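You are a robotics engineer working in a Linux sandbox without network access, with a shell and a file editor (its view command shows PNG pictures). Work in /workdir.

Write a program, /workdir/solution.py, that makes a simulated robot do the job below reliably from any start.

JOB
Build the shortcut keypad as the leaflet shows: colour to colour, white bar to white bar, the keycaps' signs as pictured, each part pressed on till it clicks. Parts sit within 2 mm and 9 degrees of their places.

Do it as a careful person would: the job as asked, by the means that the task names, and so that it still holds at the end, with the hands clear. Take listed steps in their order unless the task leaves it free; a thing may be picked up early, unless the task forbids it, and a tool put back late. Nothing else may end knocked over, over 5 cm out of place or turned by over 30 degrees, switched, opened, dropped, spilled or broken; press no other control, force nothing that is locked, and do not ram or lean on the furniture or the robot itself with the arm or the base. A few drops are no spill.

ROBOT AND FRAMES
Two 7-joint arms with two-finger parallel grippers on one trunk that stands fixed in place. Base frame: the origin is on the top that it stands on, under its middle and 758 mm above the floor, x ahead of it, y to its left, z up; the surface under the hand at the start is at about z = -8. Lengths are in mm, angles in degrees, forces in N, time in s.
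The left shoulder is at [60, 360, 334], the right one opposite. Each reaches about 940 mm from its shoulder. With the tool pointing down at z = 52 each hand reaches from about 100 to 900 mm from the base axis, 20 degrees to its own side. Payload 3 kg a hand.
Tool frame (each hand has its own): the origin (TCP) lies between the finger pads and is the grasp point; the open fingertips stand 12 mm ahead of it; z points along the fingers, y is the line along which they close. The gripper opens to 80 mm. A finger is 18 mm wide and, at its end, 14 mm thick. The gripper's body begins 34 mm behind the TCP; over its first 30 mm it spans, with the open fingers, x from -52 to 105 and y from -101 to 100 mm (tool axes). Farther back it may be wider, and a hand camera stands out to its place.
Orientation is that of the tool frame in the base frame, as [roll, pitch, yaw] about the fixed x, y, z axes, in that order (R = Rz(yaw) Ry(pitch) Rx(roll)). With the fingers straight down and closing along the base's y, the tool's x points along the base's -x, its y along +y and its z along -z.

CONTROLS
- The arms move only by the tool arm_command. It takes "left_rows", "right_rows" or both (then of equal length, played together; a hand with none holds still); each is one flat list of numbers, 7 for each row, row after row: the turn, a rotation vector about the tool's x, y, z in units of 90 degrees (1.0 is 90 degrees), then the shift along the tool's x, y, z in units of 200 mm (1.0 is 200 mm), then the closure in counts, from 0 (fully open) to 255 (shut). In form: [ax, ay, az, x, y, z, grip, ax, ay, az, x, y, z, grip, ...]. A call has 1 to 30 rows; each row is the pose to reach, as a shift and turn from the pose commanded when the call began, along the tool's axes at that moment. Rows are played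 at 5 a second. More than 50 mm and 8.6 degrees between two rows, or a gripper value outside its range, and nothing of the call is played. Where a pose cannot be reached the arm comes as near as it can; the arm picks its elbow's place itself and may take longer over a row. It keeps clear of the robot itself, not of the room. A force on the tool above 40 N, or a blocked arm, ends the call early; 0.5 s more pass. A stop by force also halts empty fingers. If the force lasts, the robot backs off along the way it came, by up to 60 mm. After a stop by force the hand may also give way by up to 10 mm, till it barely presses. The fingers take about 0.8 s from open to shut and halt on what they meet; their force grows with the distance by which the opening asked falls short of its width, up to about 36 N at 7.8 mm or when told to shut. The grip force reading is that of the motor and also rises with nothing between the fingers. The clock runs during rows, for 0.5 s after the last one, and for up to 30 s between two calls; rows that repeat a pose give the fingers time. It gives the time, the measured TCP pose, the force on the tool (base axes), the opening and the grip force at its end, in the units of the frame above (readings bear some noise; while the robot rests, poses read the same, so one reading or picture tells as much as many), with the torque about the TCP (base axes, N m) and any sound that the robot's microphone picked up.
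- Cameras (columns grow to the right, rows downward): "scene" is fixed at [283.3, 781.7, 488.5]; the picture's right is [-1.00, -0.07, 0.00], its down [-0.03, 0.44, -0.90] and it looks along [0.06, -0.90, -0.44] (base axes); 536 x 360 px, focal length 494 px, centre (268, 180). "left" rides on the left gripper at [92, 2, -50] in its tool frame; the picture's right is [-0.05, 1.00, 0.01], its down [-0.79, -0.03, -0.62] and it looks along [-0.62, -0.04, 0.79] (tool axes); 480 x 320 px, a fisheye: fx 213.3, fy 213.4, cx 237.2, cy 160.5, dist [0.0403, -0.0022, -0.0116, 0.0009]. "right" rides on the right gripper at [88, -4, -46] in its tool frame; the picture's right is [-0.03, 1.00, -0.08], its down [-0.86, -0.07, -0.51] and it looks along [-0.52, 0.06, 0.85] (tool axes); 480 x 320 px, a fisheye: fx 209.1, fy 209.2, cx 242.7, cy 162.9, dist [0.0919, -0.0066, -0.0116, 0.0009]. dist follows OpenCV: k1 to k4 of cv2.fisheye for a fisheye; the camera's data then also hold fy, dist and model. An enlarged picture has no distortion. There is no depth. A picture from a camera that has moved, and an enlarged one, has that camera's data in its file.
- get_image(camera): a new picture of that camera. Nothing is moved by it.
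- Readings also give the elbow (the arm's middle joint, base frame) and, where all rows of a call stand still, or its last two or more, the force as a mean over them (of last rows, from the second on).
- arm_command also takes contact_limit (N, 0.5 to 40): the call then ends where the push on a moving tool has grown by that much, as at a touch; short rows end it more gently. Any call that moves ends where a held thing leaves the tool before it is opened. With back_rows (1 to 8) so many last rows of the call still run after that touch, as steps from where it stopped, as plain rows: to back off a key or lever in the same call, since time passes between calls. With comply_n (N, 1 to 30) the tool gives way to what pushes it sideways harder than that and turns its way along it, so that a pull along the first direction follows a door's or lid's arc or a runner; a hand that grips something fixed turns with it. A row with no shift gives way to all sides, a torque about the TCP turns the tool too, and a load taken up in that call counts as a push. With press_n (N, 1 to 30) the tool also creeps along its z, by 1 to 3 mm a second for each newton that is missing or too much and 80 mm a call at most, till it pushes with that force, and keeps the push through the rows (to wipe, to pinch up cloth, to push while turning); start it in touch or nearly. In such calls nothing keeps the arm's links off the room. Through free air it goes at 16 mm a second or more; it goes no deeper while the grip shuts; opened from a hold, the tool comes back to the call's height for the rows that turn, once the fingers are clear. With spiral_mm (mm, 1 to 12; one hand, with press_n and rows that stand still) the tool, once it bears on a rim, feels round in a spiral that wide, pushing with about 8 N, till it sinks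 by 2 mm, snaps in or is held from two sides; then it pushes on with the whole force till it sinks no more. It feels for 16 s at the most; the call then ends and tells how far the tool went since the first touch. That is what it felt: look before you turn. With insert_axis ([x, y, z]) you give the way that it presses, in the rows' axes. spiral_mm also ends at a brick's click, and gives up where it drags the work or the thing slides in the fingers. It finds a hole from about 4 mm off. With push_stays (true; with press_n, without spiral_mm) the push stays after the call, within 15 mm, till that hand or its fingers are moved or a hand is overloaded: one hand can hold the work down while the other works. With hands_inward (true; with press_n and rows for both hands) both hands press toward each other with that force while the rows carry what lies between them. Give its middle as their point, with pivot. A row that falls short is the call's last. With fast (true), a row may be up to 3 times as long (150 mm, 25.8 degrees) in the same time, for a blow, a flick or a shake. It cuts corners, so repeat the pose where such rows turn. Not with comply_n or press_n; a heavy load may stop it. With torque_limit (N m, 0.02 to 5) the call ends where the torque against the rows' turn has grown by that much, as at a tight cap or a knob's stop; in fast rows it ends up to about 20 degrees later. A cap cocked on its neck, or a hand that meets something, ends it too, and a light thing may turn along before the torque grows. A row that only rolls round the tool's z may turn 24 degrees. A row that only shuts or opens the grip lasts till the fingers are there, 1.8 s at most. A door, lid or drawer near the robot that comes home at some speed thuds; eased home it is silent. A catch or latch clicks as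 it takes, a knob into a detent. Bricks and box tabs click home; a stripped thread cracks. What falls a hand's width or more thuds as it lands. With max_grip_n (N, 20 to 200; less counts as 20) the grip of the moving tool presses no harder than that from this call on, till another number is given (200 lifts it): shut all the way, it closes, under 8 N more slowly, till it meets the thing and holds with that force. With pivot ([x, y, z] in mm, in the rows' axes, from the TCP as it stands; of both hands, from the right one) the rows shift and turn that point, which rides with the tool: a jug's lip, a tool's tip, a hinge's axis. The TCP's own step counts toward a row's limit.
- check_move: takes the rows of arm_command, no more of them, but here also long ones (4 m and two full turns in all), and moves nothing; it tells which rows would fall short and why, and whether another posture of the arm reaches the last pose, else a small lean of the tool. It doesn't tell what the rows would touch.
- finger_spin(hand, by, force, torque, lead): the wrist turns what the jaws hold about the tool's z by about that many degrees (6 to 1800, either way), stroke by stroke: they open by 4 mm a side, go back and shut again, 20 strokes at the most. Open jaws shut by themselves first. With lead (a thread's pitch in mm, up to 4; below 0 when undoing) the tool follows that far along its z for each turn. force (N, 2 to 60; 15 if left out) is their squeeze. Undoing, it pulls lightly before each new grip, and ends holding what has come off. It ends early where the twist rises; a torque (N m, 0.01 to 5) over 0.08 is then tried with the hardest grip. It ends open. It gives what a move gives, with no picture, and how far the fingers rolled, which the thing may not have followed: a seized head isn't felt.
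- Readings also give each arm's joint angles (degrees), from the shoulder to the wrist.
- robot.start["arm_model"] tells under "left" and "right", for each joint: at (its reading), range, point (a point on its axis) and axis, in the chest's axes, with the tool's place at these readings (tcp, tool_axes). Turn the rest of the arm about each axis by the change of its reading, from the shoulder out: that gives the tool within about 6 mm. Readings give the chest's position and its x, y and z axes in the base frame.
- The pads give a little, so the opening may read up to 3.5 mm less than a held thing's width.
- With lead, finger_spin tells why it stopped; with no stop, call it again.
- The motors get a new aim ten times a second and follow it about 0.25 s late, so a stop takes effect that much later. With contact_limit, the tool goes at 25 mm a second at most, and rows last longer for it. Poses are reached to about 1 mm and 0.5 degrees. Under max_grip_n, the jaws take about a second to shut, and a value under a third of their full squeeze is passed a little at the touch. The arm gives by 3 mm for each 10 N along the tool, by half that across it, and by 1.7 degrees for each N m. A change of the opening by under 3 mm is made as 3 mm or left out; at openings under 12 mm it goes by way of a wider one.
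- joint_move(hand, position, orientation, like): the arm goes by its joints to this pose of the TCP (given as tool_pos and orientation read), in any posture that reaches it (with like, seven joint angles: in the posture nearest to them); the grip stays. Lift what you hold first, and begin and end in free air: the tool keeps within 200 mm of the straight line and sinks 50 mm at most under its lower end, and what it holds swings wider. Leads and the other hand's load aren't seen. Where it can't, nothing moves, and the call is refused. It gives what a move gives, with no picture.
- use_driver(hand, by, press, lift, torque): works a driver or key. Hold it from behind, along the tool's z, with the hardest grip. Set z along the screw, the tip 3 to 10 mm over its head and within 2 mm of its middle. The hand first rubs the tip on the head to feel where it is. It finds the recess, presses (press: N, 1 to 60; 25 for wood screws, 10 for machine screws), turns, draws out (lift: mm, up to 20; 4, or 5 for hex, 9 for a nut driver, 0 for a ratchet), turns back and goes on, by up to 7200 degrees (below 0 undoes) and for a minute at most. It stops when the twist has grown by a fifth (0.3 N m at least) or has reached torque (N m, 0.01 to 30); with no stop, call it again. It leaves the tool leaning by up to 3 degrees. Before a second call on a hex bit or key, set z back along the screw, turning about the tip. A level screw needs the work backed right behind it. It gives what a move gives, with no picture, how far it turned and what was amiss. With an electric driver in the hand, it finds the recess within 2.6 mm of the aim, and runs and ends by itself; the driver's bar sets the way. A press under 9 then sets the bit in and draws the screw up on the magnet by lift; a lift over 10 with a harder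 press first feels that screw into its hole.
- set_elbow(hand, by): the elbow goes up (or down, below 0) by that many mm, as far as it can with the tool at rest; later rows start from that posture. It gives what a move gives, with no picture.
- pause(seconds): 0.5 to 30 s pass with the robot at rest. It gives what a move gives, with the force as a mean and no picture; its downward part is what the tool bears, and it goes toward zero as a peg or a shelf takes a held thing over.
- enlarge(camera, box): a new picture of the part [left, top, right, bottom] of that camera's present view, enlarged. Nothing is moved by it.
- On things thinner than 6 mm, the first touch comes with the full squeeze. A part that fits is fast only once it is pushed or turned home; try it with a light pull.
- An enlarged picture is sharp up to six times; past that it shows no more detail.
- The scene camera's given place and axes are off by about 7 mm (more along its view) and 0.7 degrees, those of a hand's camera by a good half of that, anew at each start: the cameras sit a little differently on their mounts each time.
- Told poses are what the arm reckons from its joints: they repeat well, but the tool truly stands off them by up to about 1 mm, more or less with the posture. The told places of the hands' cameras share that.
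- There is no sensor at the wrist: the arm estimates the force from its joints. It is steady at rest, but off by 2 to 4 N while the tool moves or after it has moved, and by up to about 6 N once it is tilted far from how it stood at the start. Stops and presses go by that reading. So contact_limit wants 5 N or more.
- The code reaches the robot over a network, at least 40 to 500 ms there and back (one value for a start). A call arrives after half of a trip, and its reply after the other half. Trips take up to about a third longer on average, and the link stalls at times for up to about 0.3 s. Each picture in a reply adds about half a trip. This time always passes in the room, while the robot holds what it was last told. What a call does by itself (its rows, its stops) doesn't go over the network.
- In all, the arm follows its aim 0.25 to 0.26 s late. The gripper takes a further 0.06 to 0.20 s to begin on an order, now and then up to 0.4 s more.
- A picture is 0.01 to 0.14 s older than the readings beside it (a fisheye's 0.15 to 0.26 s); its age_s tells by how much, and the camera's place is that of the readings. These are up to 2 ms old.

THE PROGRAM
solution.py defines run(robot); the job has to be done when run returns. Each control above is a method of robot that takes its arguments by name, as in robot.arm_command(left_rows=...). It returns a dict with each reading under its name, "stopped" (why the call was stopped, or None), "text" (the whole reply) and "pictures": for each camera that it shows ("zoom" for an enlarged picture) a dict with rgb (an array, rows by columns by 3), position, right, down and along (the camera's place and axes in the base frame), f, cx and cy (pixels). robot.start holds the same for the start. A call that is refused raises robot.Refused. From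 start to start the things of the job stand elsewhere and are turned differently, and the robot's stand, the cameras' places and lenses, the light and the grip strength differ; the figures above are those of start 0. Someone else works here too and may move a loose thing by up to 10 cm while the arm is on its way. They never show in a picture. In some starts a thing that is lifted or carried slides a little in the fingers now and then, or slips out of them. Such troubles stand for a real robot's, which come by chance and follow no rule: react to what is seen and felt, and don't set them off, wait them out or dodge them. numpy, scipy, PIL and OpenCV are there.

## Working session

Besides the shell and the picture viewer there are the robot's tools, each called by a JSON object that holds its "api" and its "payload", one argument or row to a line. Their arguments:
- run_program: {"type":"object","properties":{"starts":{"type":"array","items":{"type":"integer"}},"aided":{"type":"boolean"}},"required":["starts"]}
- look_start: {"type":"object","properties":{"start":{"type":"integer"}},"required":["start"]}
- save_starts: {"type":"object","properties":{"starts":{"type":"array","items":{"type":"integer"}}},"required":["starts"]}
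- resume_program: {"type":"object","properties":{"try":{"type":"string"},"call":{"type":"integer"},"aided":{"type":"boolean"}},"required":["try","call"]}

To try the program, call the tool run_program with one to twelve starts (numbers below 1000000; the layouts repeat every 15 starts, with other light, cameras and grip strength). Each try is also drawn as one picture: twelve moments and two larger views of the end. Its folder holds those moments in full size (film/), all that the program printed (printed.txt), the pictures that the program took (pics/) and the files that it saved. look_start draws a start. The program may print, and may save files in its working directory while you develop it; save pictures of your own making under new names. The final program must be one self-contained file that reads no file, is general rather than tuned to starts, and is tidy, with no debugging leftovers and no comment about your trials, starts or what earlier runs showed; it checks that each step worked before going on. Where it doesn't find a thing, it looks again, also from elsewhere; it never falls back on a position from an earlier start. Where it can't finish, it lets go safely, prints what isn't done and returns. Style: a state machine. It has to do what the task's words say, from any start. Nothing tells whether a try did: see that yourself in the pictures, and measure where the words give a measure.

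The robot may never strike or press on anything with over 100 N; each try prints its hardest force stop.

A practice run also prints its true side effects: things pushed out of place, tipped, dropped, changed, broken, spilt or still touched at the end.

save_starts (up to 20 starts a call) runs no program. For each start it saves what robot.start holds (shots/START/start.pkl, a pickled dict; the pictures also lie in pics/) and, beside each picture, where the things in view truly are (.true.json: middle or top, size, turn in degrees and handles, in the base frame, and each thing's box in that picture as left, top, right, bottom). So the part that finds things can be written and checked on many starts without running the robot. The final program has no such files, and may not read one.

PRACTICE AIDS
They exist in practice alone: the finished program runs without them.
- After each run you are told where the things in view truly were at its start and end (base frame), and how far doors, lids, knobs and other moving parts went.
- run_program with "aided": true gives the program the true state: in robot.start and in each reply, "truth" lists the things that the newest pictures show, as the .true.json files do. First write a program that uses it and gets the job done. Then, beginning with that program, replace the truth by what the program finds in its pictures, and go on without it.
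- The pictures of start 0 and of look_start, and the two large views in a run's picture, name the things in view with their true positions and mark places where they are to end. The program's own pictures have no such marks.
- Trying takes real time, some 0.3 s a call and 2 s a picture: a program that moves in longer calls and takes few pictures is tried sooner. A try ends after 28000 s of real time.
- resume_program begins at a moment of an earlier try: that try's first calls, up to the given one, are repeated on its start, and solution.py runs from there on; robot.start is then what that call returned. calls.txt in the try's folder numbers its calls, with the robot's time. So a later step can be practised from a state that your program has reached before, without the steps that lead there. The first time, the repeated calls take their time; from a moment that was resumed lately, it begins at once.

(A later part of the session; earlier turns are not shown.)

{"api": "run_program", "payload": {
  "starts": [15,16,17,18,19,20,21,22,23,24],
  "aided": true
}}

```text
start 15: the program ran to its end; ended at 35 s after 21 calls; force stops 0; side effects: none; picture: runs/011_start15/film.png
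truly, at the start (base frame, mm): keypad case middle [241.0, 143.0, 8.0], turned -107.0 degrees; red key switch middle [150.0, -74.0, 23.0], turned -109.0 degrees; red keycap middle [281.0, -14.0, 21.0], turned -119.0 degrees; green key switch middle [193.0, -131.0, 23.0], turned 162.0 degrees; green keycap middle [155.0, -26.0, 21.0], turned -110.0 degrees; yellow key switch middle [260.0, -55.0, 23.0], turned 73.0 degrees; yellow keycap middle [202.0, -90.0, 21.0], turned -6.0 degrees; blue key switch middle [132.0, -131.0, 23.0], turned 36.0 degrees; blue keycap middle [236.0, -111.0, 21.0], turned -83.0 degrees; orange key switch middle [168.0, 9.0, 23.0], turned 7.0 degrees; orange keycap middle [206.0, -48.0, 21.0], turned -53.0 degrees; purple key switch middle [223.0, -13.0, 23.0], turned 19.0 degrees; purple keycap middle [251.0, -152.0, 21.0], turned -170.0 degrees; volume knob middle [132.0, -166.0, 23.0], turned 83.0 degrees; volume knob middle [176.0, -199.0, 23.0], turned -13.0 degrees; display middle [242.0, -206.0, 22.0], turned 84.0 degrees
truly, at the end (base frame, mm): keypad case middle [241.0, 143.0, 8.0], turned -107.0 degrees; red key switch middle [150.0, -74.0, 23.0], turned -109.0 degrees; red keycap middle [281.0, -14.0, 21.0], turned -119.0 degrees; green key switch middle [193.0, -131.0, 23.0], turned 162.0 degrees; green keycap middle [155.0, -26.0, 21.0], turned -110.0 degrees; yellow key switch middle [260.0, -55.0, 23.0], turned 73.0 degrees; yellow keycap middle [202.0, -90.0, 21.0], turned -6.0 degrees; blue key switch middle [132.0, -131.0, 23.0], turned 36.0 degrees; blue keycap middle [236.0, -111.0, 21.0], turned -83.0 degrees; orange key switch middle [168.0, 9.0, 23.0], turned 7.0 degrees; orange keycap middle [206.0, -48.0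, 21.0], turned -53.0 degrees; purple key switch middle [223.0, -13.0, 23.0], turned 19.0 degrees; purple keycap middle [251.0, -152.0, 21.0], turned -170.0 degrees; volume knob middle [132.0, -166.0, 23.0], turned 83.0 degrees; volume knob middle [176.0, -199.0, 23.0], turned -13.0 degrees; display middle [242.0, -206.0, 22.0], turned 84.0 degrees
arm right 32.68371718794407 40.11751289733118

start 16: the program ran to its end; ended at 27 s after 21 calls; force stops 0; side effects: none; picture: runs/011_start16/film.png
truly, at the start (base frame, mm): keypad case middle [321.0, -156.0, 6.0], turned 20.0 degrees; red key switch middle [341.0, -360.0, 21.0], turned 16.0 degrees; red keycap middle [396.0, -362.0, 19.0], turned -97.0 degrees; green key switch middle [354.0, -411.0, 21.0], turned -8.0 degrees; green keycap middle [343.0, -321.0, 19.0], turned 154.0 degrees; yellow key switch middle [385.0, -315.0, 21.0], turned 143.0 degrees; yellow keycap middle [332.0, -452.0, 19.0], turned 9.0 degrees; blue key switch middle [415.0, -388.0, 21.0], turned 40.0 degrees; blue keycap middle [432.0, -417.0, 19.0], turned 1.0 degrees; orange key switch middle [382.0, -431.0, 21.0], turned 39.0 degrees; orange keycap middle [289.0, -376.0, 19.0], turned -13.0 degrees; purple key switch middle [285.0, -345.0, 21.0], turned 8.0 degrees; purple keycap middle [319.0, -399.0, 19.0], turned -16.0 degrees; volume knob middle [316.0, -510.0, 21.0], turned 77.0 degrees; volume knob middle [394.0, -488.0, 21.0], turned 37.0 degrees; display middle [432.0, -472.0, 21.0], turned 107.0 degrees
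truly, at the end (base frame, mm): keypad case middle [321.0, -156.0, 6.0], turned 20.0 degrees; red key switch middle [341.0, -360.0, 21.0], turned 16.0 degrees; red keycap middle [396.0, -362.0, 19.0], turned -97.0 degrees; green key switch middle [354.0, -411.0, 21.0], turned -8.0 degrees; green keycap middle [343.0, -321.0, 19.0], turned 154.0 degrees; yellow key switch middle [385.0, -315.0, 21.0], turned 143.0 degrees; yellow keycap middle [332.0, -452.0, 19.0], turned 9.0 degrees; blue key switch middle [415.0, -388.0, 21.0], turned 40.0 degrees; blue keycap middle [432.0, -417.0, 19.0], turned 1.0 degrees; orange key switch middle [382.0, -431.0, 21.0], turned 39.0 degrees; orange keycap middle [289.0, -376.0, 19.0], turned -13.0 degrees; purple key switch middle [285.0, -345.0, 21.0], turned 8.0 degrees; purple keycap middle [319.0, -399.0, 19.0], turned -16.0 degrees; volume knob middle [316.0, -510.0, 21.0], turned 77.0 degrees; volume knob middle [394.0, -488.0, 21.0], turned 37.0 degrees; display middle [432.0, -472.0, 21.0], turned 107.0 degrees
arm right -61.326430570895695 25.406344187558318

start 17: the program ran to its end; ended at 34 s after 21 calls; force stops 0; side effects: none; picture: runs/011_start17/film.png
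truly, at the start (base frame, mm): keypad case middle [318.0, 139.0, 8.0], turned 113.0 degrees; red key switch middle [266.0, -127.0, 23.0], turned 80.0 degrees; red keycap middle [347.0, -78.0, 21.0], turned -24.0 degrees; green key switch middle [348.0, -38.0, 23.0], turned 23.0 degrees; green keycap middle [240.0, -27.0, 21.0], turned 101.0 degrees; yellow key switch middle [285.0, 1.0, 23.0], turned 1.0 degrees; yellow keycap middle [288.0, -159.0, 21.0], turned -83.0 degrees; blue key switch middle [241.0, 17.0, 23.0], turned 83.0 degrees; blue keycap middle [250.0, -71.0, 21.0], turned 130.0 degrees; orange key switch middle [348.0, 5.0, 23.0], turned -41.0 degrees; orange keycap middle [230.0, -125.0, 21.0], turned -90.0 degrees; purple key switch middle [285.0, -50.0, 23.0], turned -157.0 degrees; purple keycap middle [297.0, -94.0, 21.0], turned 147.0 degrees; volume knob middle [325.0, -134.0, 23.0], turned -13.0 degrees; volume knob middle [231.0, -161.0, 23.0], turned -87.0 degrees; display middle [332.0, -177.0, 22.0], turned 86.0 degrees
truly, at the end (base frame, mm): keypad case middle [318.0, 139.0, 8.0], turned 113.0 degrees; red key switch middle [266.0, -127.0, 23.0], turned 80.0 degrees; red keycap middle [347.0, -78.0, 21.0], turned -24.0 degrees; green key switch middle [348.0, -38.0, 23.0], turned 23.0 degrees; green keycap middle [240.0, -27.0, 21.0], turned 101.0 degrees; yellow key switch middle [285.0, 1.0, 23.0], turned 1.0 degrees; yellow keycap middle [288.0, -159.0, 21.0], turned -83.0 degrees; blue key switch middle [241.0, 17.0, 23.0], turned 83.0 degrees; blue keycap middle [250.0, -71.0, 21.0], turned 130.0 degrees; orange key switch middle [348.0, 5.0, 23.0], turned -41.0 degrees; orange keycap middle [230.0, -125.0, 21.0], turned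 -90.0 degrees; purple key switch middle [285.0, -50.0, 23.0], turned -157.0 degrees; purple keycap middle [297.0, -94.0, 21.0], turned 147.0 degrees; volume knob middle [325.0, -134.0, 23.0], turned -13.0 degrees; volume knob middle [231.0, -161.0, 23.0], turned -87.0 degrees; display middle [332.0, -177.0, 22.0], turned 86.0 degrees
arm right 89.8744645207031 89.90346669193178

start 18: the program ran to its end; ended at 27 s after 21 calls; force stops 0; side effects: none; picture: runs/011_start18/film.png
truly, at the start (base frame, mm): keypad case middle [260.0, -185.0, 9.0], turned 100.0 degrees; red key switch middle [308.0, -315.0, 24.0], turned 5.0 degrees; red keycap middle [418.0, -397.0, 22.0], turned -143.0 degrees; green key switch middle [371.0, -310.0, 24.0], turned 130.0 degrees; green keycap middle [451.0, -412.0, 22.0], turned -77.0 degrees; yellow key switch middle [335.0, -412.0, 24.0], turned -157.0 degrees; yellow keycap middle [430.0, -291.0, 22.0], turned 135.0 degrees; blue key switch middle [325.0, -371.0, 24.0], turned -46.0 degrees; blue keycap middle [386.0, -432.0, 22.0], turned 132.0 degrees; orange key switch middle [332.0, -442.0, 24.0], turned 86.0 degrees; orange keycap middle [370.0, -344.0, 22.0], turned 88.0 degrees; purple key switch middle [434.0, -343.0, 24.0], turned -159.0 degrees; purple keycap middle [379.0, -376.0, 22.0], turned 100.0 degrees; volume knob middle [339.0, -476.0, 24.0], turned -39.0 degrees; volume knob middle [405.0, -480.0, 24.0], turned -166.0 degrees; display middle [447.0, -469.0, 23.0], turned 100.0 degrees
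truly, at the end (base frame, mm): keypad case middle [260.0, -185.0, 9.0], turned 100.0 degrees; red key switch middle [308.0, -315.0, 24.0], turned 5.0 degrees; red keycap middle [418.0, -397.0, 22.0], turned -143.0 degrees; green key switch middle [371.0, -310.0, 24.0], turned 130.0 degrees; green keycap middle [451.0, -412.0, 22.0], turned -77.0 degrees; yellow key switch middle [335.0, -412.0, 24.0], turned -157.0 degrees; yellow keycap middle [430.0, -291.0, 22.0], turned 135.0 degrees; blue key switch middle [325.0, -371.0, 24.0], turned -46.0 degrees; blue keycap middle [386.0, -432.0, 22.0], turned 132.0 degrees; orange key switch middle [332.0, -442.0, 24.0], turned 86.0 degrees; orange keycap middle [370.0, -344.0, 22.0], turned 88.0 degrees; purple key switch middle [434.0, -343.0, 24.0], turned -159.0 degrees; purple keycap middle [379.0, -376.0, 22.0], turned 100.0 degrees; volume knob middle [339.0, -476.0, 24.0], turned -39.0 degrees; volume knob middle [405.0, -480.0, 24.0], turned -166.0 degrees; display middle [447.0, -469.0, 23.0], turned 100.0 degrees
arm right -65.5042576440627 15.90163432800702

start 19: the program ran to its end; ended at 22 s after 20 calls; force stops 0; side effects: none; picture: runs/011_start19/film.png
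truly, at the start (base frame, mm): keypad case middle [246.0, 77.0, 16.0], turned -30.0 degrees; red key switch middle [337.0, -120.0, 30.0], turned 121.0 degrees; red keycap middle [229.0, -126.0, 28.0], turned -67.0 degrees; green key switch middle [242.0, -164.0, 30.0], turned -176.0 degrees; green keycap middle [241.0, -203.0, 28.0], turned -124.0 degrees; yellow key switch middle [279.0, -119.0, 30.0], turned -158.0 degrees; yellow keycap middle [322.0, -154.0, 28.0], turned 65.0 degrees; blue key switch middle [322.0, -210.0, 30.0], turned -85.0 degrees; blue keycap middle [269.0, -72.0, 28.0], turned 61.0 degrees; orange key switch middle [336.0, -86.0, 30.0], turned 22.0 degrees; orange keycap middle [273.0, -157.0, 28.0], turned -115.0 degrees; purple key switch middle [274.0, -213.0, 30.0], turned 179.0 degrees; purple keycap middle [226.0, -74.0, 28.0], turned -91.0 degrees; volume knob middle [217.0, -259.0, 31.0], turned 32.0 degrees; volume knob middle [301.0, -244.0, 31.0], turned 48.0 degrees; display middle [346.0, -249.0, 30.0], turned 92.0 degrees
truly, at the end (base frame, mm): keypad case middle [246.0, 77.0, 16.0], turned -30.0 degrees; red key switch middle [337.0, -120.0, 30.0], turned 121.0 degrees; red keycap middle [229.0, -126.0, 28.0], turned -67.0 degrees; green key switch middle [242.0, -164.0, 30.0], turned -176.0 degrees; green keycap middle [241.0, -203.0, 28.0], turned -124.0 degrees; yellow key switch middle [279.0, -119.0, 30.0], turned -158.0 degrees; yellow keycap middle [322.0, -154.0, 28.0], turned 65.0 degrees; blue key switch middle [322.0, -210.0, 30.0], turned -85.0 degrees; blue keycap middle [269.0, -72.0, 28.0], turned 61.0 degrees; orange key switch middle [336.0, -86.0, 30.0], turned 22.0 degrees; orange keycap middle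 [273.0, -157.0, 28.0], turned -115.0 degrees; purple key switch middle [274.0, -213.0, 30.0], turned 179.0 degrees; purple keycap middle [226.0, -74.0, 28.0], turned -91.0 degrees; volume knob middle [217.0, -259.0, 31.0], turned 32.0 degrees; volume knob middle [301.0, -244.0, 31.0], turned 48.0 degrees; display middle [346.0, -249.0, 30.0], turned 92.0 degrees
arm left 89.950393851326 39.538326787176146

start 20: the program ran to its end; ended at 33 s after 21 calls; force stops 0; side effects: none; picture: runs/011_start20/film.png
truly, at the start (base frame, mm): keypad case middle [258.0, 177.0, 14.0], turned -107.0 degrees; red key switch middle [238.0, -47.0, 29.0], turned 45.0 degrees; red keycap middle [341.0, -19.0, 27.0], turned 15.0 degrees; green key switch middle [244.0, -79.0, 29.0], turned 34.0 degrees; green keycap middle [310.0, -42.0, 27.0], turned -118.0 degrees; yellow key switch middle [311.0, 5.0, 29.0], turned 115.0 degrees; yellow keycap middle [350.0, -102.0, 27.0], turned -172.0 degrees; blue key switch middle [271.0, 63.0, 29.0], turned 57.0 degrees; blue keycap middle [297.0, -94.0, 27.0], turned -96.0 degrees; orange key switch middle [321.0, 42.0, 29.0], turned -139.0 degrees; orange keycap middle [347.0, -69.0, 27.0], turned 94.0 degrees; purple key switch middle [247.0, 0.0, 29.0], turned 152.0 degrees; purple keycap middle [370.0, 26.0, 27.0], turned 126.0 degrees; volume knob middle [227.0, -144.0, 29.0], turned 171.0 degrees; volume knob middle [286.0, -136.0, 29.0], turned -16.0 degrees; display middle [318.0, -156.0, 29.0], turned 76.0 degrees
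truly, at the end (base frame, mm): keypad case middle [258.0, 177.0, 14.0], turned -107.0 degrees; red key switch middle [238.0, -47.0, 29.0], turned 45.0 degrees; red keycap middle [341.0, -19.0, 27.0], turned 15.0 degrees; green key switch middle [244.0, -79.0, 29.0], turned 34.0 degrees; green keycap middle [310.0, -42.0, 27.0], turned -118.0 degrees; yellow key switch middle [311.0, 5.0, 29.0], turned 115.0 degrees; yellow keycap middle [350.0, -102.0, 27.0], turned -172.0 degrees; blue key switch middle [271.0, 63.0, 29.0], turned 57.0 degrees; blue keycap middle [297.0, -94.0, 27.0], turned -96.0 degrees; orange key switch middle [321.0, 42.0, 29.0], turned -139.0 degrees; orange keycap middle [347.0, -69.0, 27.0], turned 94.0 degrees; purple key switch middle [247.0, 0.0, 29.0], turned 152.0 degrees; purple keycap middle [370.0, 26.0, 27.0], turned 126.0 degrees; volume knob middle [227.0, -144.0, 29.0], turned 171.0 degrees; volume knob middle [286.0, -136.0, 29.0], turned -16.0 degrees; display middle [318.0, -156.0, 29.0], turned 76.0 degrees
arm right 19.73113245277895 135.7987641430504

start 21: the program ran to its end; ended at 22 s after 20 calls; force stops 0; side effects: none; picture: runs/011_start21/film.png
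truly, at the start (base frame, mm): keypad case middle [278.0, 112.0, 10.0], turned -169.0 degrees; red key switch middle [207.0, -164.0, 24.0], turned 147.0 degrees; red keycap middle [289.0, -127.0, 22.0], turned 156.0 degrees; green key switch middle [238.0, -135.0, 24.0], turned -64.0 degrees; green keycap middle [264.0, -181.0, 22.0], turned 44.0 degrees; yellow key switch middle [204.0, -96.0, 24.0], turned 79.0 degrees; yellow keycap middle [312.0, -205.0, 22.0], turned 29.0 degrees; blue key switch middle [258.0, -93.0, 24.0], turned 157.0 degrees; blue keycap middle [306.0, -171.0, 22.0], turned -61.0 degrees; orange key switch middle [207.0, -223.0, 24.0], turned 145.0 degrees; orange keycap middle [263.0, -227.0, 22.0], turned 95.0 degrees; purple key switch middle [202.0, -132.0, 24.0], turned 29.0 degrees; purple keycap middle [288.0, -73.0, 22.0], turned 102.0 degrees; volume knob middle [201.0, -257.0, 24.0], turned -30.0 degrees; volume knob middle [269.0, -259.0, 24.0], turned -159.0 degrees; display middle [319.0, -252.0, 24.0], turned 104.0 degrees
truly, at the end (base frame, mm): keypad case middle [278.0, 112.0, 10.0], turned -169.0 degrees; red key switch middle [207.0, -164.0, 24.0], turned 147.0 degrees; red keycap middle [289.0, -127.0, 22.0], turned 156.0 degrees; green key switch middle [238.0, -135.0, 24.0], turned -64.0 degrees; green keycap middle [264.0, -181.0, 22.0], turned 44.0 degrees; yellow key switch middle [204.0, -96.0, 24.0], turned 79.0 degrees; yellow keycap middle [312.0, -205.0, 22.0], turned 29.0 degrees; blue key switch middle [258.0, -93.0, 24.0], turned 157.0 degrees; blue keycap middle [306.0, -171.0, 22.0], turned -61.0 degrees; orange key switch middle [207.0, -223.0, 24.0], turned 145.0 degrees; orange keycap middle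 [263.0, -227.0, 22.0], turned 95.0 degrees; purple key switch middle [202.0, -132.0, 24.0], turned 29.0 degrees; purple keycap middle [288.0, -73.0, 22.0], turned 102.0 degrees; volume knob middle [201.0, -257.0, 24.0], turned -30.0 degrees; volume knob middle [269.0, -259.0, 24.0], turned -159.0 degrees; display middle [319.0, -252.0, 24.0], turned 104.0 degrees
arm left 80.38074635911613 1.0159446412149862

start 22: the program ran to its end; ended at 25 s after 20 calls; force stops 0; side effects: none; picture: runs/011_start22/film.png
truly, at the start (base frame, mm): keypad case middle [237.0, 97.0, 14.0], turned -164.0 degrees; red key switch middle [325.0, -141.0, 29.0], turned 19.0 degrees; red keycap middle [306.0, -51.0, 27.0], turned -160.0 degrees; green key switch middle [187.0, -86.0, 29.0], turned 179.0 degrees; green keycap middle [267.0, -27.0, 27.0], turned 56.0 degrees; yellow key switch middle [271.0, -149.0, 29.0], turned 28.0 degrees; yellow keycap middle [238.0, -58.0, 27.0], turned 161.0 degrees; blue key switch middle [219.0, -169.0, 29.0], turned 103.0 degrees; blue keycap middle [198.0, -127.0, 27.0], turned 10.0 degrees; orange key switch middle [295.0, -106.0, 29.0], turned 35.0 degrees; orange keycap middle [175.0, -25.0, 27.0], turned 11.0 degrees; purple key switch middle [230.0, -23.0, 29.0], turned 45.0 degrees; purple keycap middle [255.0, -118.0, 27.0], turned -92.0 degrees; volume knob middle [215.0, -208.0, 29.0], turned -33.0 degrees; volume knob middle [262.0, -191.0, 29.0], turned -165.0 degrees; display middle [307.0, -188.0, 28.0], turned 104.0 degrees
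truly, at the end (base frame, mm): keypad case middle [237.0, 97.0, 14.0], turned -164.0 degrees; red key switch middle [325.0, -141.0, 29.0], turned 19.0 degrees; red keycap middle [306.0, -51.0, 27.0], turned -160.0 degrees; green key switch middle [187.0, -86.0, 29.0], turned 179.0 degrees; green keycap middle [267.0, -27.0, 27.0], turned 56.0 degrees; yellow key switch middle [271.0, -149.0, 29.0], turned 28.0 degrees; yellow keycap middle [238.0, -58.0, 27.0], turned 161.0 degrees; blue key switch middle [219.0, -169.0, 29.0], turned 103.0 degrees; blue keycap middle [198.0, -127.0, 27.0], turned 10.0 degrees; orange key switch middle [295.0, -106.0, 29.0], turned 35.0 degrees; orange keycap middle [175.0, -25.0, 27.0], turned 11.0 degrees; purple key switch middle [230.0, -23.0, 29.0], turned 45.0 degrees; purple keycap middle [255.0, -118.0, 27.0], turned -92.0 degrees; volume knob middle [215.0, -208.0, 29.0], turned -33.0 degrees; volume knob middle [262.0, -191.0, 29.0], turned -165.0 degrees; display middle [307.0, -188.0, 28.0], turned 104.0 degrees
arm left 68.08230383184917 48.66045121812195

start 23: the program ran to its end; ended at 24 s after 20 calls; force stops 0; side effects: none; picture: runs/011_start23/film.png
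truly, at the start (base frame, mm): keypad case middle [333.0, 96.0, 8.0], turned 19.0 degrees; red key switch middle [216.0, -218.0, 23.0], turned -14.0 degrees; red keycap middle [315.0, -116.0, 21.0], turned -61.0 degrees; green key switch middle [247.0, -200.0, 23.0], turned 131.0 degrees; green keycap middle [220.0, -168.0, 21.0], turned 148.0 degrees; yellow key switch middle [278.0, -130.0, 23.0], turned -50.0 degrees; yellow keycap middle [255.0, -245.0, 21.0], turned 22.0 degrees; blue key switch middle [245.0, -49.0, 23.0], turned 166.0 degrees; blue keycap middle [318.0, -155.0, 21.0], turned -47.0 degrees; orange key switch middle [265.0, -97.0, 23.0], turned -34.0 degrees; orange keycap middle [237.0, -80.0, 21.0], turned 86.0 degrees; purple key switch middle [311.0, -76.0, 23.0], turned 21.0 degrees; purple keycap middle [224.0, -133.0, 21.0], turned -41.0 degrees; volume knob middle [356.0, -82.0, 23.0], turned -59.0 degrees; volume knob middle [329.0, -196.0, 23.0], turned -121.0 degrees; display middle [305.0, -244.0, 23.0], turned 76.0 degrees
truly, at the end (base frame, mm): keypad case middle [333.0, 96.0, 8.0], turned 19.0 degrees; red key switch middle [216.0, -218.0, 23.0], turned -14.0 degrees; red keycap middle [315.0, -116.0, 21.0], turned -61.0 degrees; green key switch middle [247.0, -200.0, 23.0], turned 131.0 degrees; green keycap middle [220.0, -168.0, 21.0], turned 148.0 degrees; yellow key switch middle [278.0, -130.0, 23.0], turned -50.0 degrees; yellow keycap middle [255.0, -245.0, 21.0], turned 22.0 degrees; blue key switch middle [245.0, -49.0, 23.0], turned 166.0 degrees; blue keycap middle [318.0, -155.0, 21.0], turned -47.0 degrees; orange key switch middle [265.0, -97.0, 23.0], turned -34.0 degrees; orange keycap middle [237.0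, -80.0, 21.0], turned 86.0 degrees; purple key switch middle [311.0, -76.0, 23.0], turned 21.0 degrees; purple keycap middle [224.0, -133.0, 21.0], turned -41.0 degrees; volume knob middle [356.0, -82.0, 23.0], turned -59.0 degrees; volume knob middle [329.0, -196.0, 23.0], turned -121.0 degrees; display middle [305.0, -244.0, 23.0], turned 76.0 degrees
arm left 129.84709303322734 10.88292960787507

start 24: the program crashed; ended at 19 s after 8 calls; force stops 0; side effects: none; picture: runs/011_start24/film.png
truly, at the start (base frame, mm): keypad case middle [212.0, 258.0, 7.0], turned -162.0 degrees; red key switch middle [296.0, 113.0, 22.0], turned -158.0 degrees; red keycap middle [292.0, -15.0, 20.0], turned 76.0 degrees; green key switch middle [247.0, 81.0, 22.0], turned -86.0 degrees; green keycap middle [238.0, 111.0, 20.0], turned -167.0 degrees; yellow key switch middle [235.0, -31.0, 22.0], turned -134.0 degrees; yellow keycap middle [304.0, 27.0, 20.0], turned 106.0 degrees; blue key switch middle [174.0, 13.0, 22.0], turned -176.0 degrees; blue keycap middle [249.0, -72.0, 20.0], turned 11.0 degrees; orange key switch middle [247.0, 30.0, 22.0], turned 43.0 degrees; orange keycap middle [196.0, 115.0, 20.0], turned 155.0 degrees; purple key switch middle [301.0, 63.0, 22.0], turned 82.0 degrees; purple keycap middle [181.0, -19.0, 20.0], turned 23.0 degrees; volume knob middle [190.0, -49.0, 22.0], turned -128.0 degrees; volume knob middle [186.0, 79.0, 22.0], turned -169.0 degrees; display middle [293.0, -63.0, 22.0], turned 92.0 degrees
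truly, at the end (base frame, mm): keypad case middle [212.0, 258.0, 7.0], turned -162.0 degrees; red key switch middle [296.0, 113.0, 22.0], turned -158.0 degrees; red keycap middle [292.0, -15.0, 20.0], turned 76.0 degrees; green key switch middle [247.0, 81.0, 22.0], turned -86.0 degrees; green keycap middle [238.0, 111.0, 20.0], turned -167.0 degrees; yellow key switch middle [235.0, -31.0, 22.0], turned -134.0 degrees; yellow keycap middle [304.0, 27.0, 20.0], turned 106.0 degrees; blue key switch middle [174.0, 13.0, 22.0], turned -176.0 degrees; blue keycap middle [249.0, -72.0, 20.0], turned 11.0 degrees; orange key switch middle [247.0, 30.0, 22.0], turned 43.0 degrees; orange keycap middle [196.0, 115.0, 20.0], turned 155.0 degrees; purple key switch middle [301.0, 63.0, 22.0], turned 82.0 degrees; purple keycap middle [181.0, -19.0, 20.0], turned 23.0 degrees; volume knob middle [190.0, -49.0, 22.0], turned -128.0 degrees; volume knob middle [186.0, 79.0, 22.0], turned -169.0 degrees; display middle [293.0, -63.0, 22.0], turned 92.0 degrees
arm right -65.57222500521021 114.90262735870897
Traceback (most recent call last):
  File "solution.py", line 499, in run
    a.go(a.aimed(mid+(*d,0),480,0,18)); shot(a,'stereo',ring(mid,330))
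    ~~~~^^^^^^^^^^^^^^^^^^^^^^^^^^^^^^
  File "solution.py", line 445, in go
    raise Trouble("the arm fell short of its pose")
<run_path>.Trouble: the arm fell short of its pose
```

```bash
cd /workdir && ls -la . src runs && cat src/a_geom.py src/b_shape.py
```

```text
.:
total 19704
drwxr-xr-x  8 agent agent     4096 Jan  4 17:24 .
drwxr-xr-x 22 root  root      4096 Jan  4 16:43 ..
-rw-r--r--  1 agent agent      224 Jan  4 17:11 cal13.npy
-rw-r--r--  1 agent agent      310 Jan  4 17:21 cal13.pkl
-rw-r--r--  1 agent agent     2139 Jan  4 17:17 lib0.py
-rw-r--r--  1 agent agent     1375 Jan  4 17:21 m1.py
-rw-r--r--  1 agent agent     1851 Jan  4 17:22 m2.py
-rw-r--r--  1 agent agent     3535 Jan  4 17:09 meas.py
-rw-r--r--  1 agent agent     1399 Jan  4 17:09 meas_case.py
-rw-r--r--  1 agent agent      859 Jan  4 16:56 mont.py
drwxr-xr-x  2 agent agent     4096 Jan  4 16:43 pics
-rw-r--r--  1 agent agent     4428 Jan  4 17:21 pm.py
-rw-r--r--  1 agent agent     1460 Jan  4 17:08 rect.py
drwxr-xr-x 21 agent agent     4096 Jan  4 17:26 runs
drwxr-xr-x 37 agent agent     4096 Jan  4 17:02 shots
-rw-r--r--  1 agent agent    22626 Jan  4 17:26 solution.py
drwxr-xr-x  2 agent agent     4096 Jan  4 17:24 src
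drwxr-xr-x  3 agent agent     4096 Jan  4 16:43 start0
-rw-r--r--  1 agent agent     1716 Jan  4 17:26 survey.py
-rw-r--r--  1 agent agent      579 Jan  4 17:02 tab.py
drwxr-xr-x  2 agent agent     4096 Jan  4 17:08 v
-rw-r--r--  1 agent agent 20065505 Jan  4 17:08 views13.pkl

runs:
total 84
drwxr-xr-x 21 agent agent 4096 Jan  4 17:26 .
drwxr-xr-x  8 agent agent 4096 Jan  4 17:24 ..
drwxr-xr-x  3 agent agent 4096 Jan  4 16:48 002_start12
drwxr-xr-x  4 agent agent 4096 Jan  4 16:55 003_start12
drwxr-xr-x  4 agent agent 4096 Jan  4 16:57 004_start12
drwxr-xr-x  4 agent agent 4096 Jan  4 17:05 006_start13
drwxr-xr-x  4 agent agent 4096 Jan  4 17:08 007_start13
drwxr-xr-x  4 agent agent 4096 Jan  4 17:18 008_start13
drwxr-xr-x  4 agent agent 4096 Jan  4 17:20 009_start13
drwxr-xr-x  4 agent agent 4096 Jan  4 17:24 010_start3
drwxr-xr-x  4 agent agent 4096 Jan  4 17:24 010_start9
drwxr-xr-x  4 agent agent 4096 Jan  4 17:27 011_start15
drwxr-xr-x  4 agent agent 4096 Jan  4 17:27 011_start16
drwxr-xr-x  4 agent agent 4096 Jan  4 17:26 011_start17
drwxr-xr-x  4 agent agent 4096 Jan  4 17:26 011_start18
drwxr-xr-x  4 agent agent 4096 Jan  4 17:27 011_start19
drwxr-xr-x  4 agent agent 4096 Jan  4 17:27 011_start20
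drwxr-xr-x  4 agent agent 4096 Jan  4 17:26 011_start21
drwxr-xr-x  4 agent agent 4096 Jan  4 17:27 011_start22
drwxr-xr-x  4 agent agent 4096 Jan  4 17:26 011_start23
drwxr-xr-x  4 agent agent 4096 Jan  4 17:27 011_start24

src:
total 36
drwxr-xr-x 2 agent agent  4096 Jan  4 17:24 .
drwxr-xr-x 8 agent agent  4096 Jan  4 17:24 ..
-rw-r--r-- 1 agent agent  1382 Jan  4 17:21 a_geom.py
-rw-r--r-- 1 agent agent  3366 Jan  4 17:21 b_shape.py
-rw-r--r-- 1 agent agent 10501 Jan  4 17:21 d_fit.py
-rw-r--r-- 1 agent agent  5661 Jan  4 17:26 f_arm.py
import itertools

import cv2
import numpy as np
from numpy.lib.stride_tricks import sliding_window_view
from scipy.ndimage import gaussian_filter1d
from scipy.spatial import ConvexHull
from scipy.spatial.transform import Rotation


# ---------------------------------------------------------------- geometry

def unit(v):
    v = np.asarray(v, float)
    return v / np.maximum(np.linalg.norm(v, axis=-1, keepdims=True), 1e-9)


def wrap(angle, period=360.0):
    return (angle + period / 2) % period - period / 2


def frame(shift=(0, 0, 0), turn=(0, 0, 0)):
    """A 4 x 4 pose from a shift (mm) and a rotation vector (degrees)."""
    pose = np.eye(4)
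    pose[:3, :3] = cv2.Rodrigues(np.radians(np.asarray(turn, float)))[0]
    pose[:3, 3] = shift
    return pose


def upright(position, yaw):
    return frame(position, (0, 0, yaw))


def scaled(size):
    return np.diag([size, size, size, 1.0])


def apply(pose, points):
    return np.asarray(points, float) @ pose[:3, :3].T + pose[:3, 3]


def turn_of(pose):
    return Rotation.from_matrix(pose[:3, :3]).as_rotvec(degrees=True)


def yaw_of(pose):
    return np.degrees(np.arctan2(pose[1, 0] - pose[0, 1], pose[0, 0] + pose[1, 1]))


def tilt_of(pose):
    return np.degrees(np.arccos(np.clip(pose[2, 2], -1, 1)))


def bearing(v):
    return np.degrees(np.arctan2(v[1], v[0]))


inv = np.linalg.inv
norm = np.linalg.norm


# ---------------------------------------------------------------- edge models

PAINT = {"red": (190, 45, 55), "green": (55, 160, 75), "yellow": (205, 180, 40),
         "blue": (40, 100, 210), "orange": (210, 110, 45), "purple": (115, 70, 180),
         "white": (235, 235, 235), "dark": (65, 68, 75), "black": (30, 30, 32)}


def contrast(inside, outside=None):
    """Direction, in log colour, of the step into a paint from another (or from any dull one)."""
    step = np.log(np.add(PAINT[inside], 20.0))
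    return unit(step - (np.log(np.add(PAINT[outside], 20.0)) if outside else step.mean()))


def oblong(width, depth, z, x=0.0, y=0.0):
    return np.array([[x + a * width / 2, y + b * depth / 2, z]
                     for a, b in ((-1, -1), (1, -1), (1, 1), (-1, 1))])


def disc(radius, z, x=0.0, y=0.0, sides=32):
    a = np.arange(sides) * 2 * np.pi / sides
    return np.c_[x + radius * np.cos(a), y + radius * np.sin(a), np.full(sides, z)]


def cross(span, stroke, z):
    arm = np.array([[stroke, -stroke, 0], [span, -stroke, 0], [span, stroke, 0]]) / 2
    return np.vstack([apply(upright((0, 0, z), a), arm) for a in (0, 90, 180, 270)])


class Shape:
    """Points along a thing's edges, and the convex solids that can hide edges."""

    def __init__(self, spacing):
        self.spacing = spacing
        self.tints = [None]
        self.solids = []
        self.corners = np.zeros((0, 3))
        self.table = np.zeros((0, 18))

    def edge(self, a, b, inward, faces, tint, rounding=0.0, crease=True):
        if tint not in self.tints:
            self.tints.append(tint)
        a, b = np.asarray(a, float), np.asarray(b, float)
        count = max(1, int(norm(b - a) / self.spacing))
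        rest = np.r_[unit(b - a), unit(inward), faces[0], faces[1], self.tints.index(tint), rounding, crease]
        rows = [np.r_[a + (b - a) * (k + 1) / (count + 1), rest] for k in range(count)]
        self.table = np.vstack([self.table, rows])

    def mark(self, corners, tint=None):
        """A flat marking; its corners run anticlockwise as seen from outside."""
        following = np.roll(corners, -1, axis=0)
        face = unit(np.cross(corners, following).sum(0))
        for a, b in zip(corners, following):
            self.edge(a, b, np.cross(face, b - a), (face, face), tint)

    def solid(self, rings, tint=None, rounding=0.0, creases=False, edges=True):
        """A convex body through level rings of corners, lowest first."""
        corners = np.vstack(rings)
        self.corners = np.vstack([self.corners, corners])
        walls = np.unique(ConvexHull(corners).equations.round(5), axis=0)
        self.solids.append(walls)
        if not edges:
            return
        middle, n = corners.mean(0), len(rings[0])
        faces = [unit(np.cross(np.roll(low, -1, axis=0) - low, high - low)) for low, high in zip(rings, rings[1:])]
        faces = [np.tile([0, 0, -1.0], (n, 1))] + faces + [np.tile([0, 0, 1.0], (n, 1))]
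        for k, ring in enumerate(rings):
            for i in range(n):
                a, b = ring[i], ring[(i + 1) % n]
                self.edge(a, b, middle - a, (faces[k][i], faces[k + 1][i]), tint, rounding, creases)
                if k:
                    self.edge(rings[k - 1][i], a, middle - a, (faces[k][i - 1], faces[k][i]),
                              tint, rounding, creases and n == 4)
```

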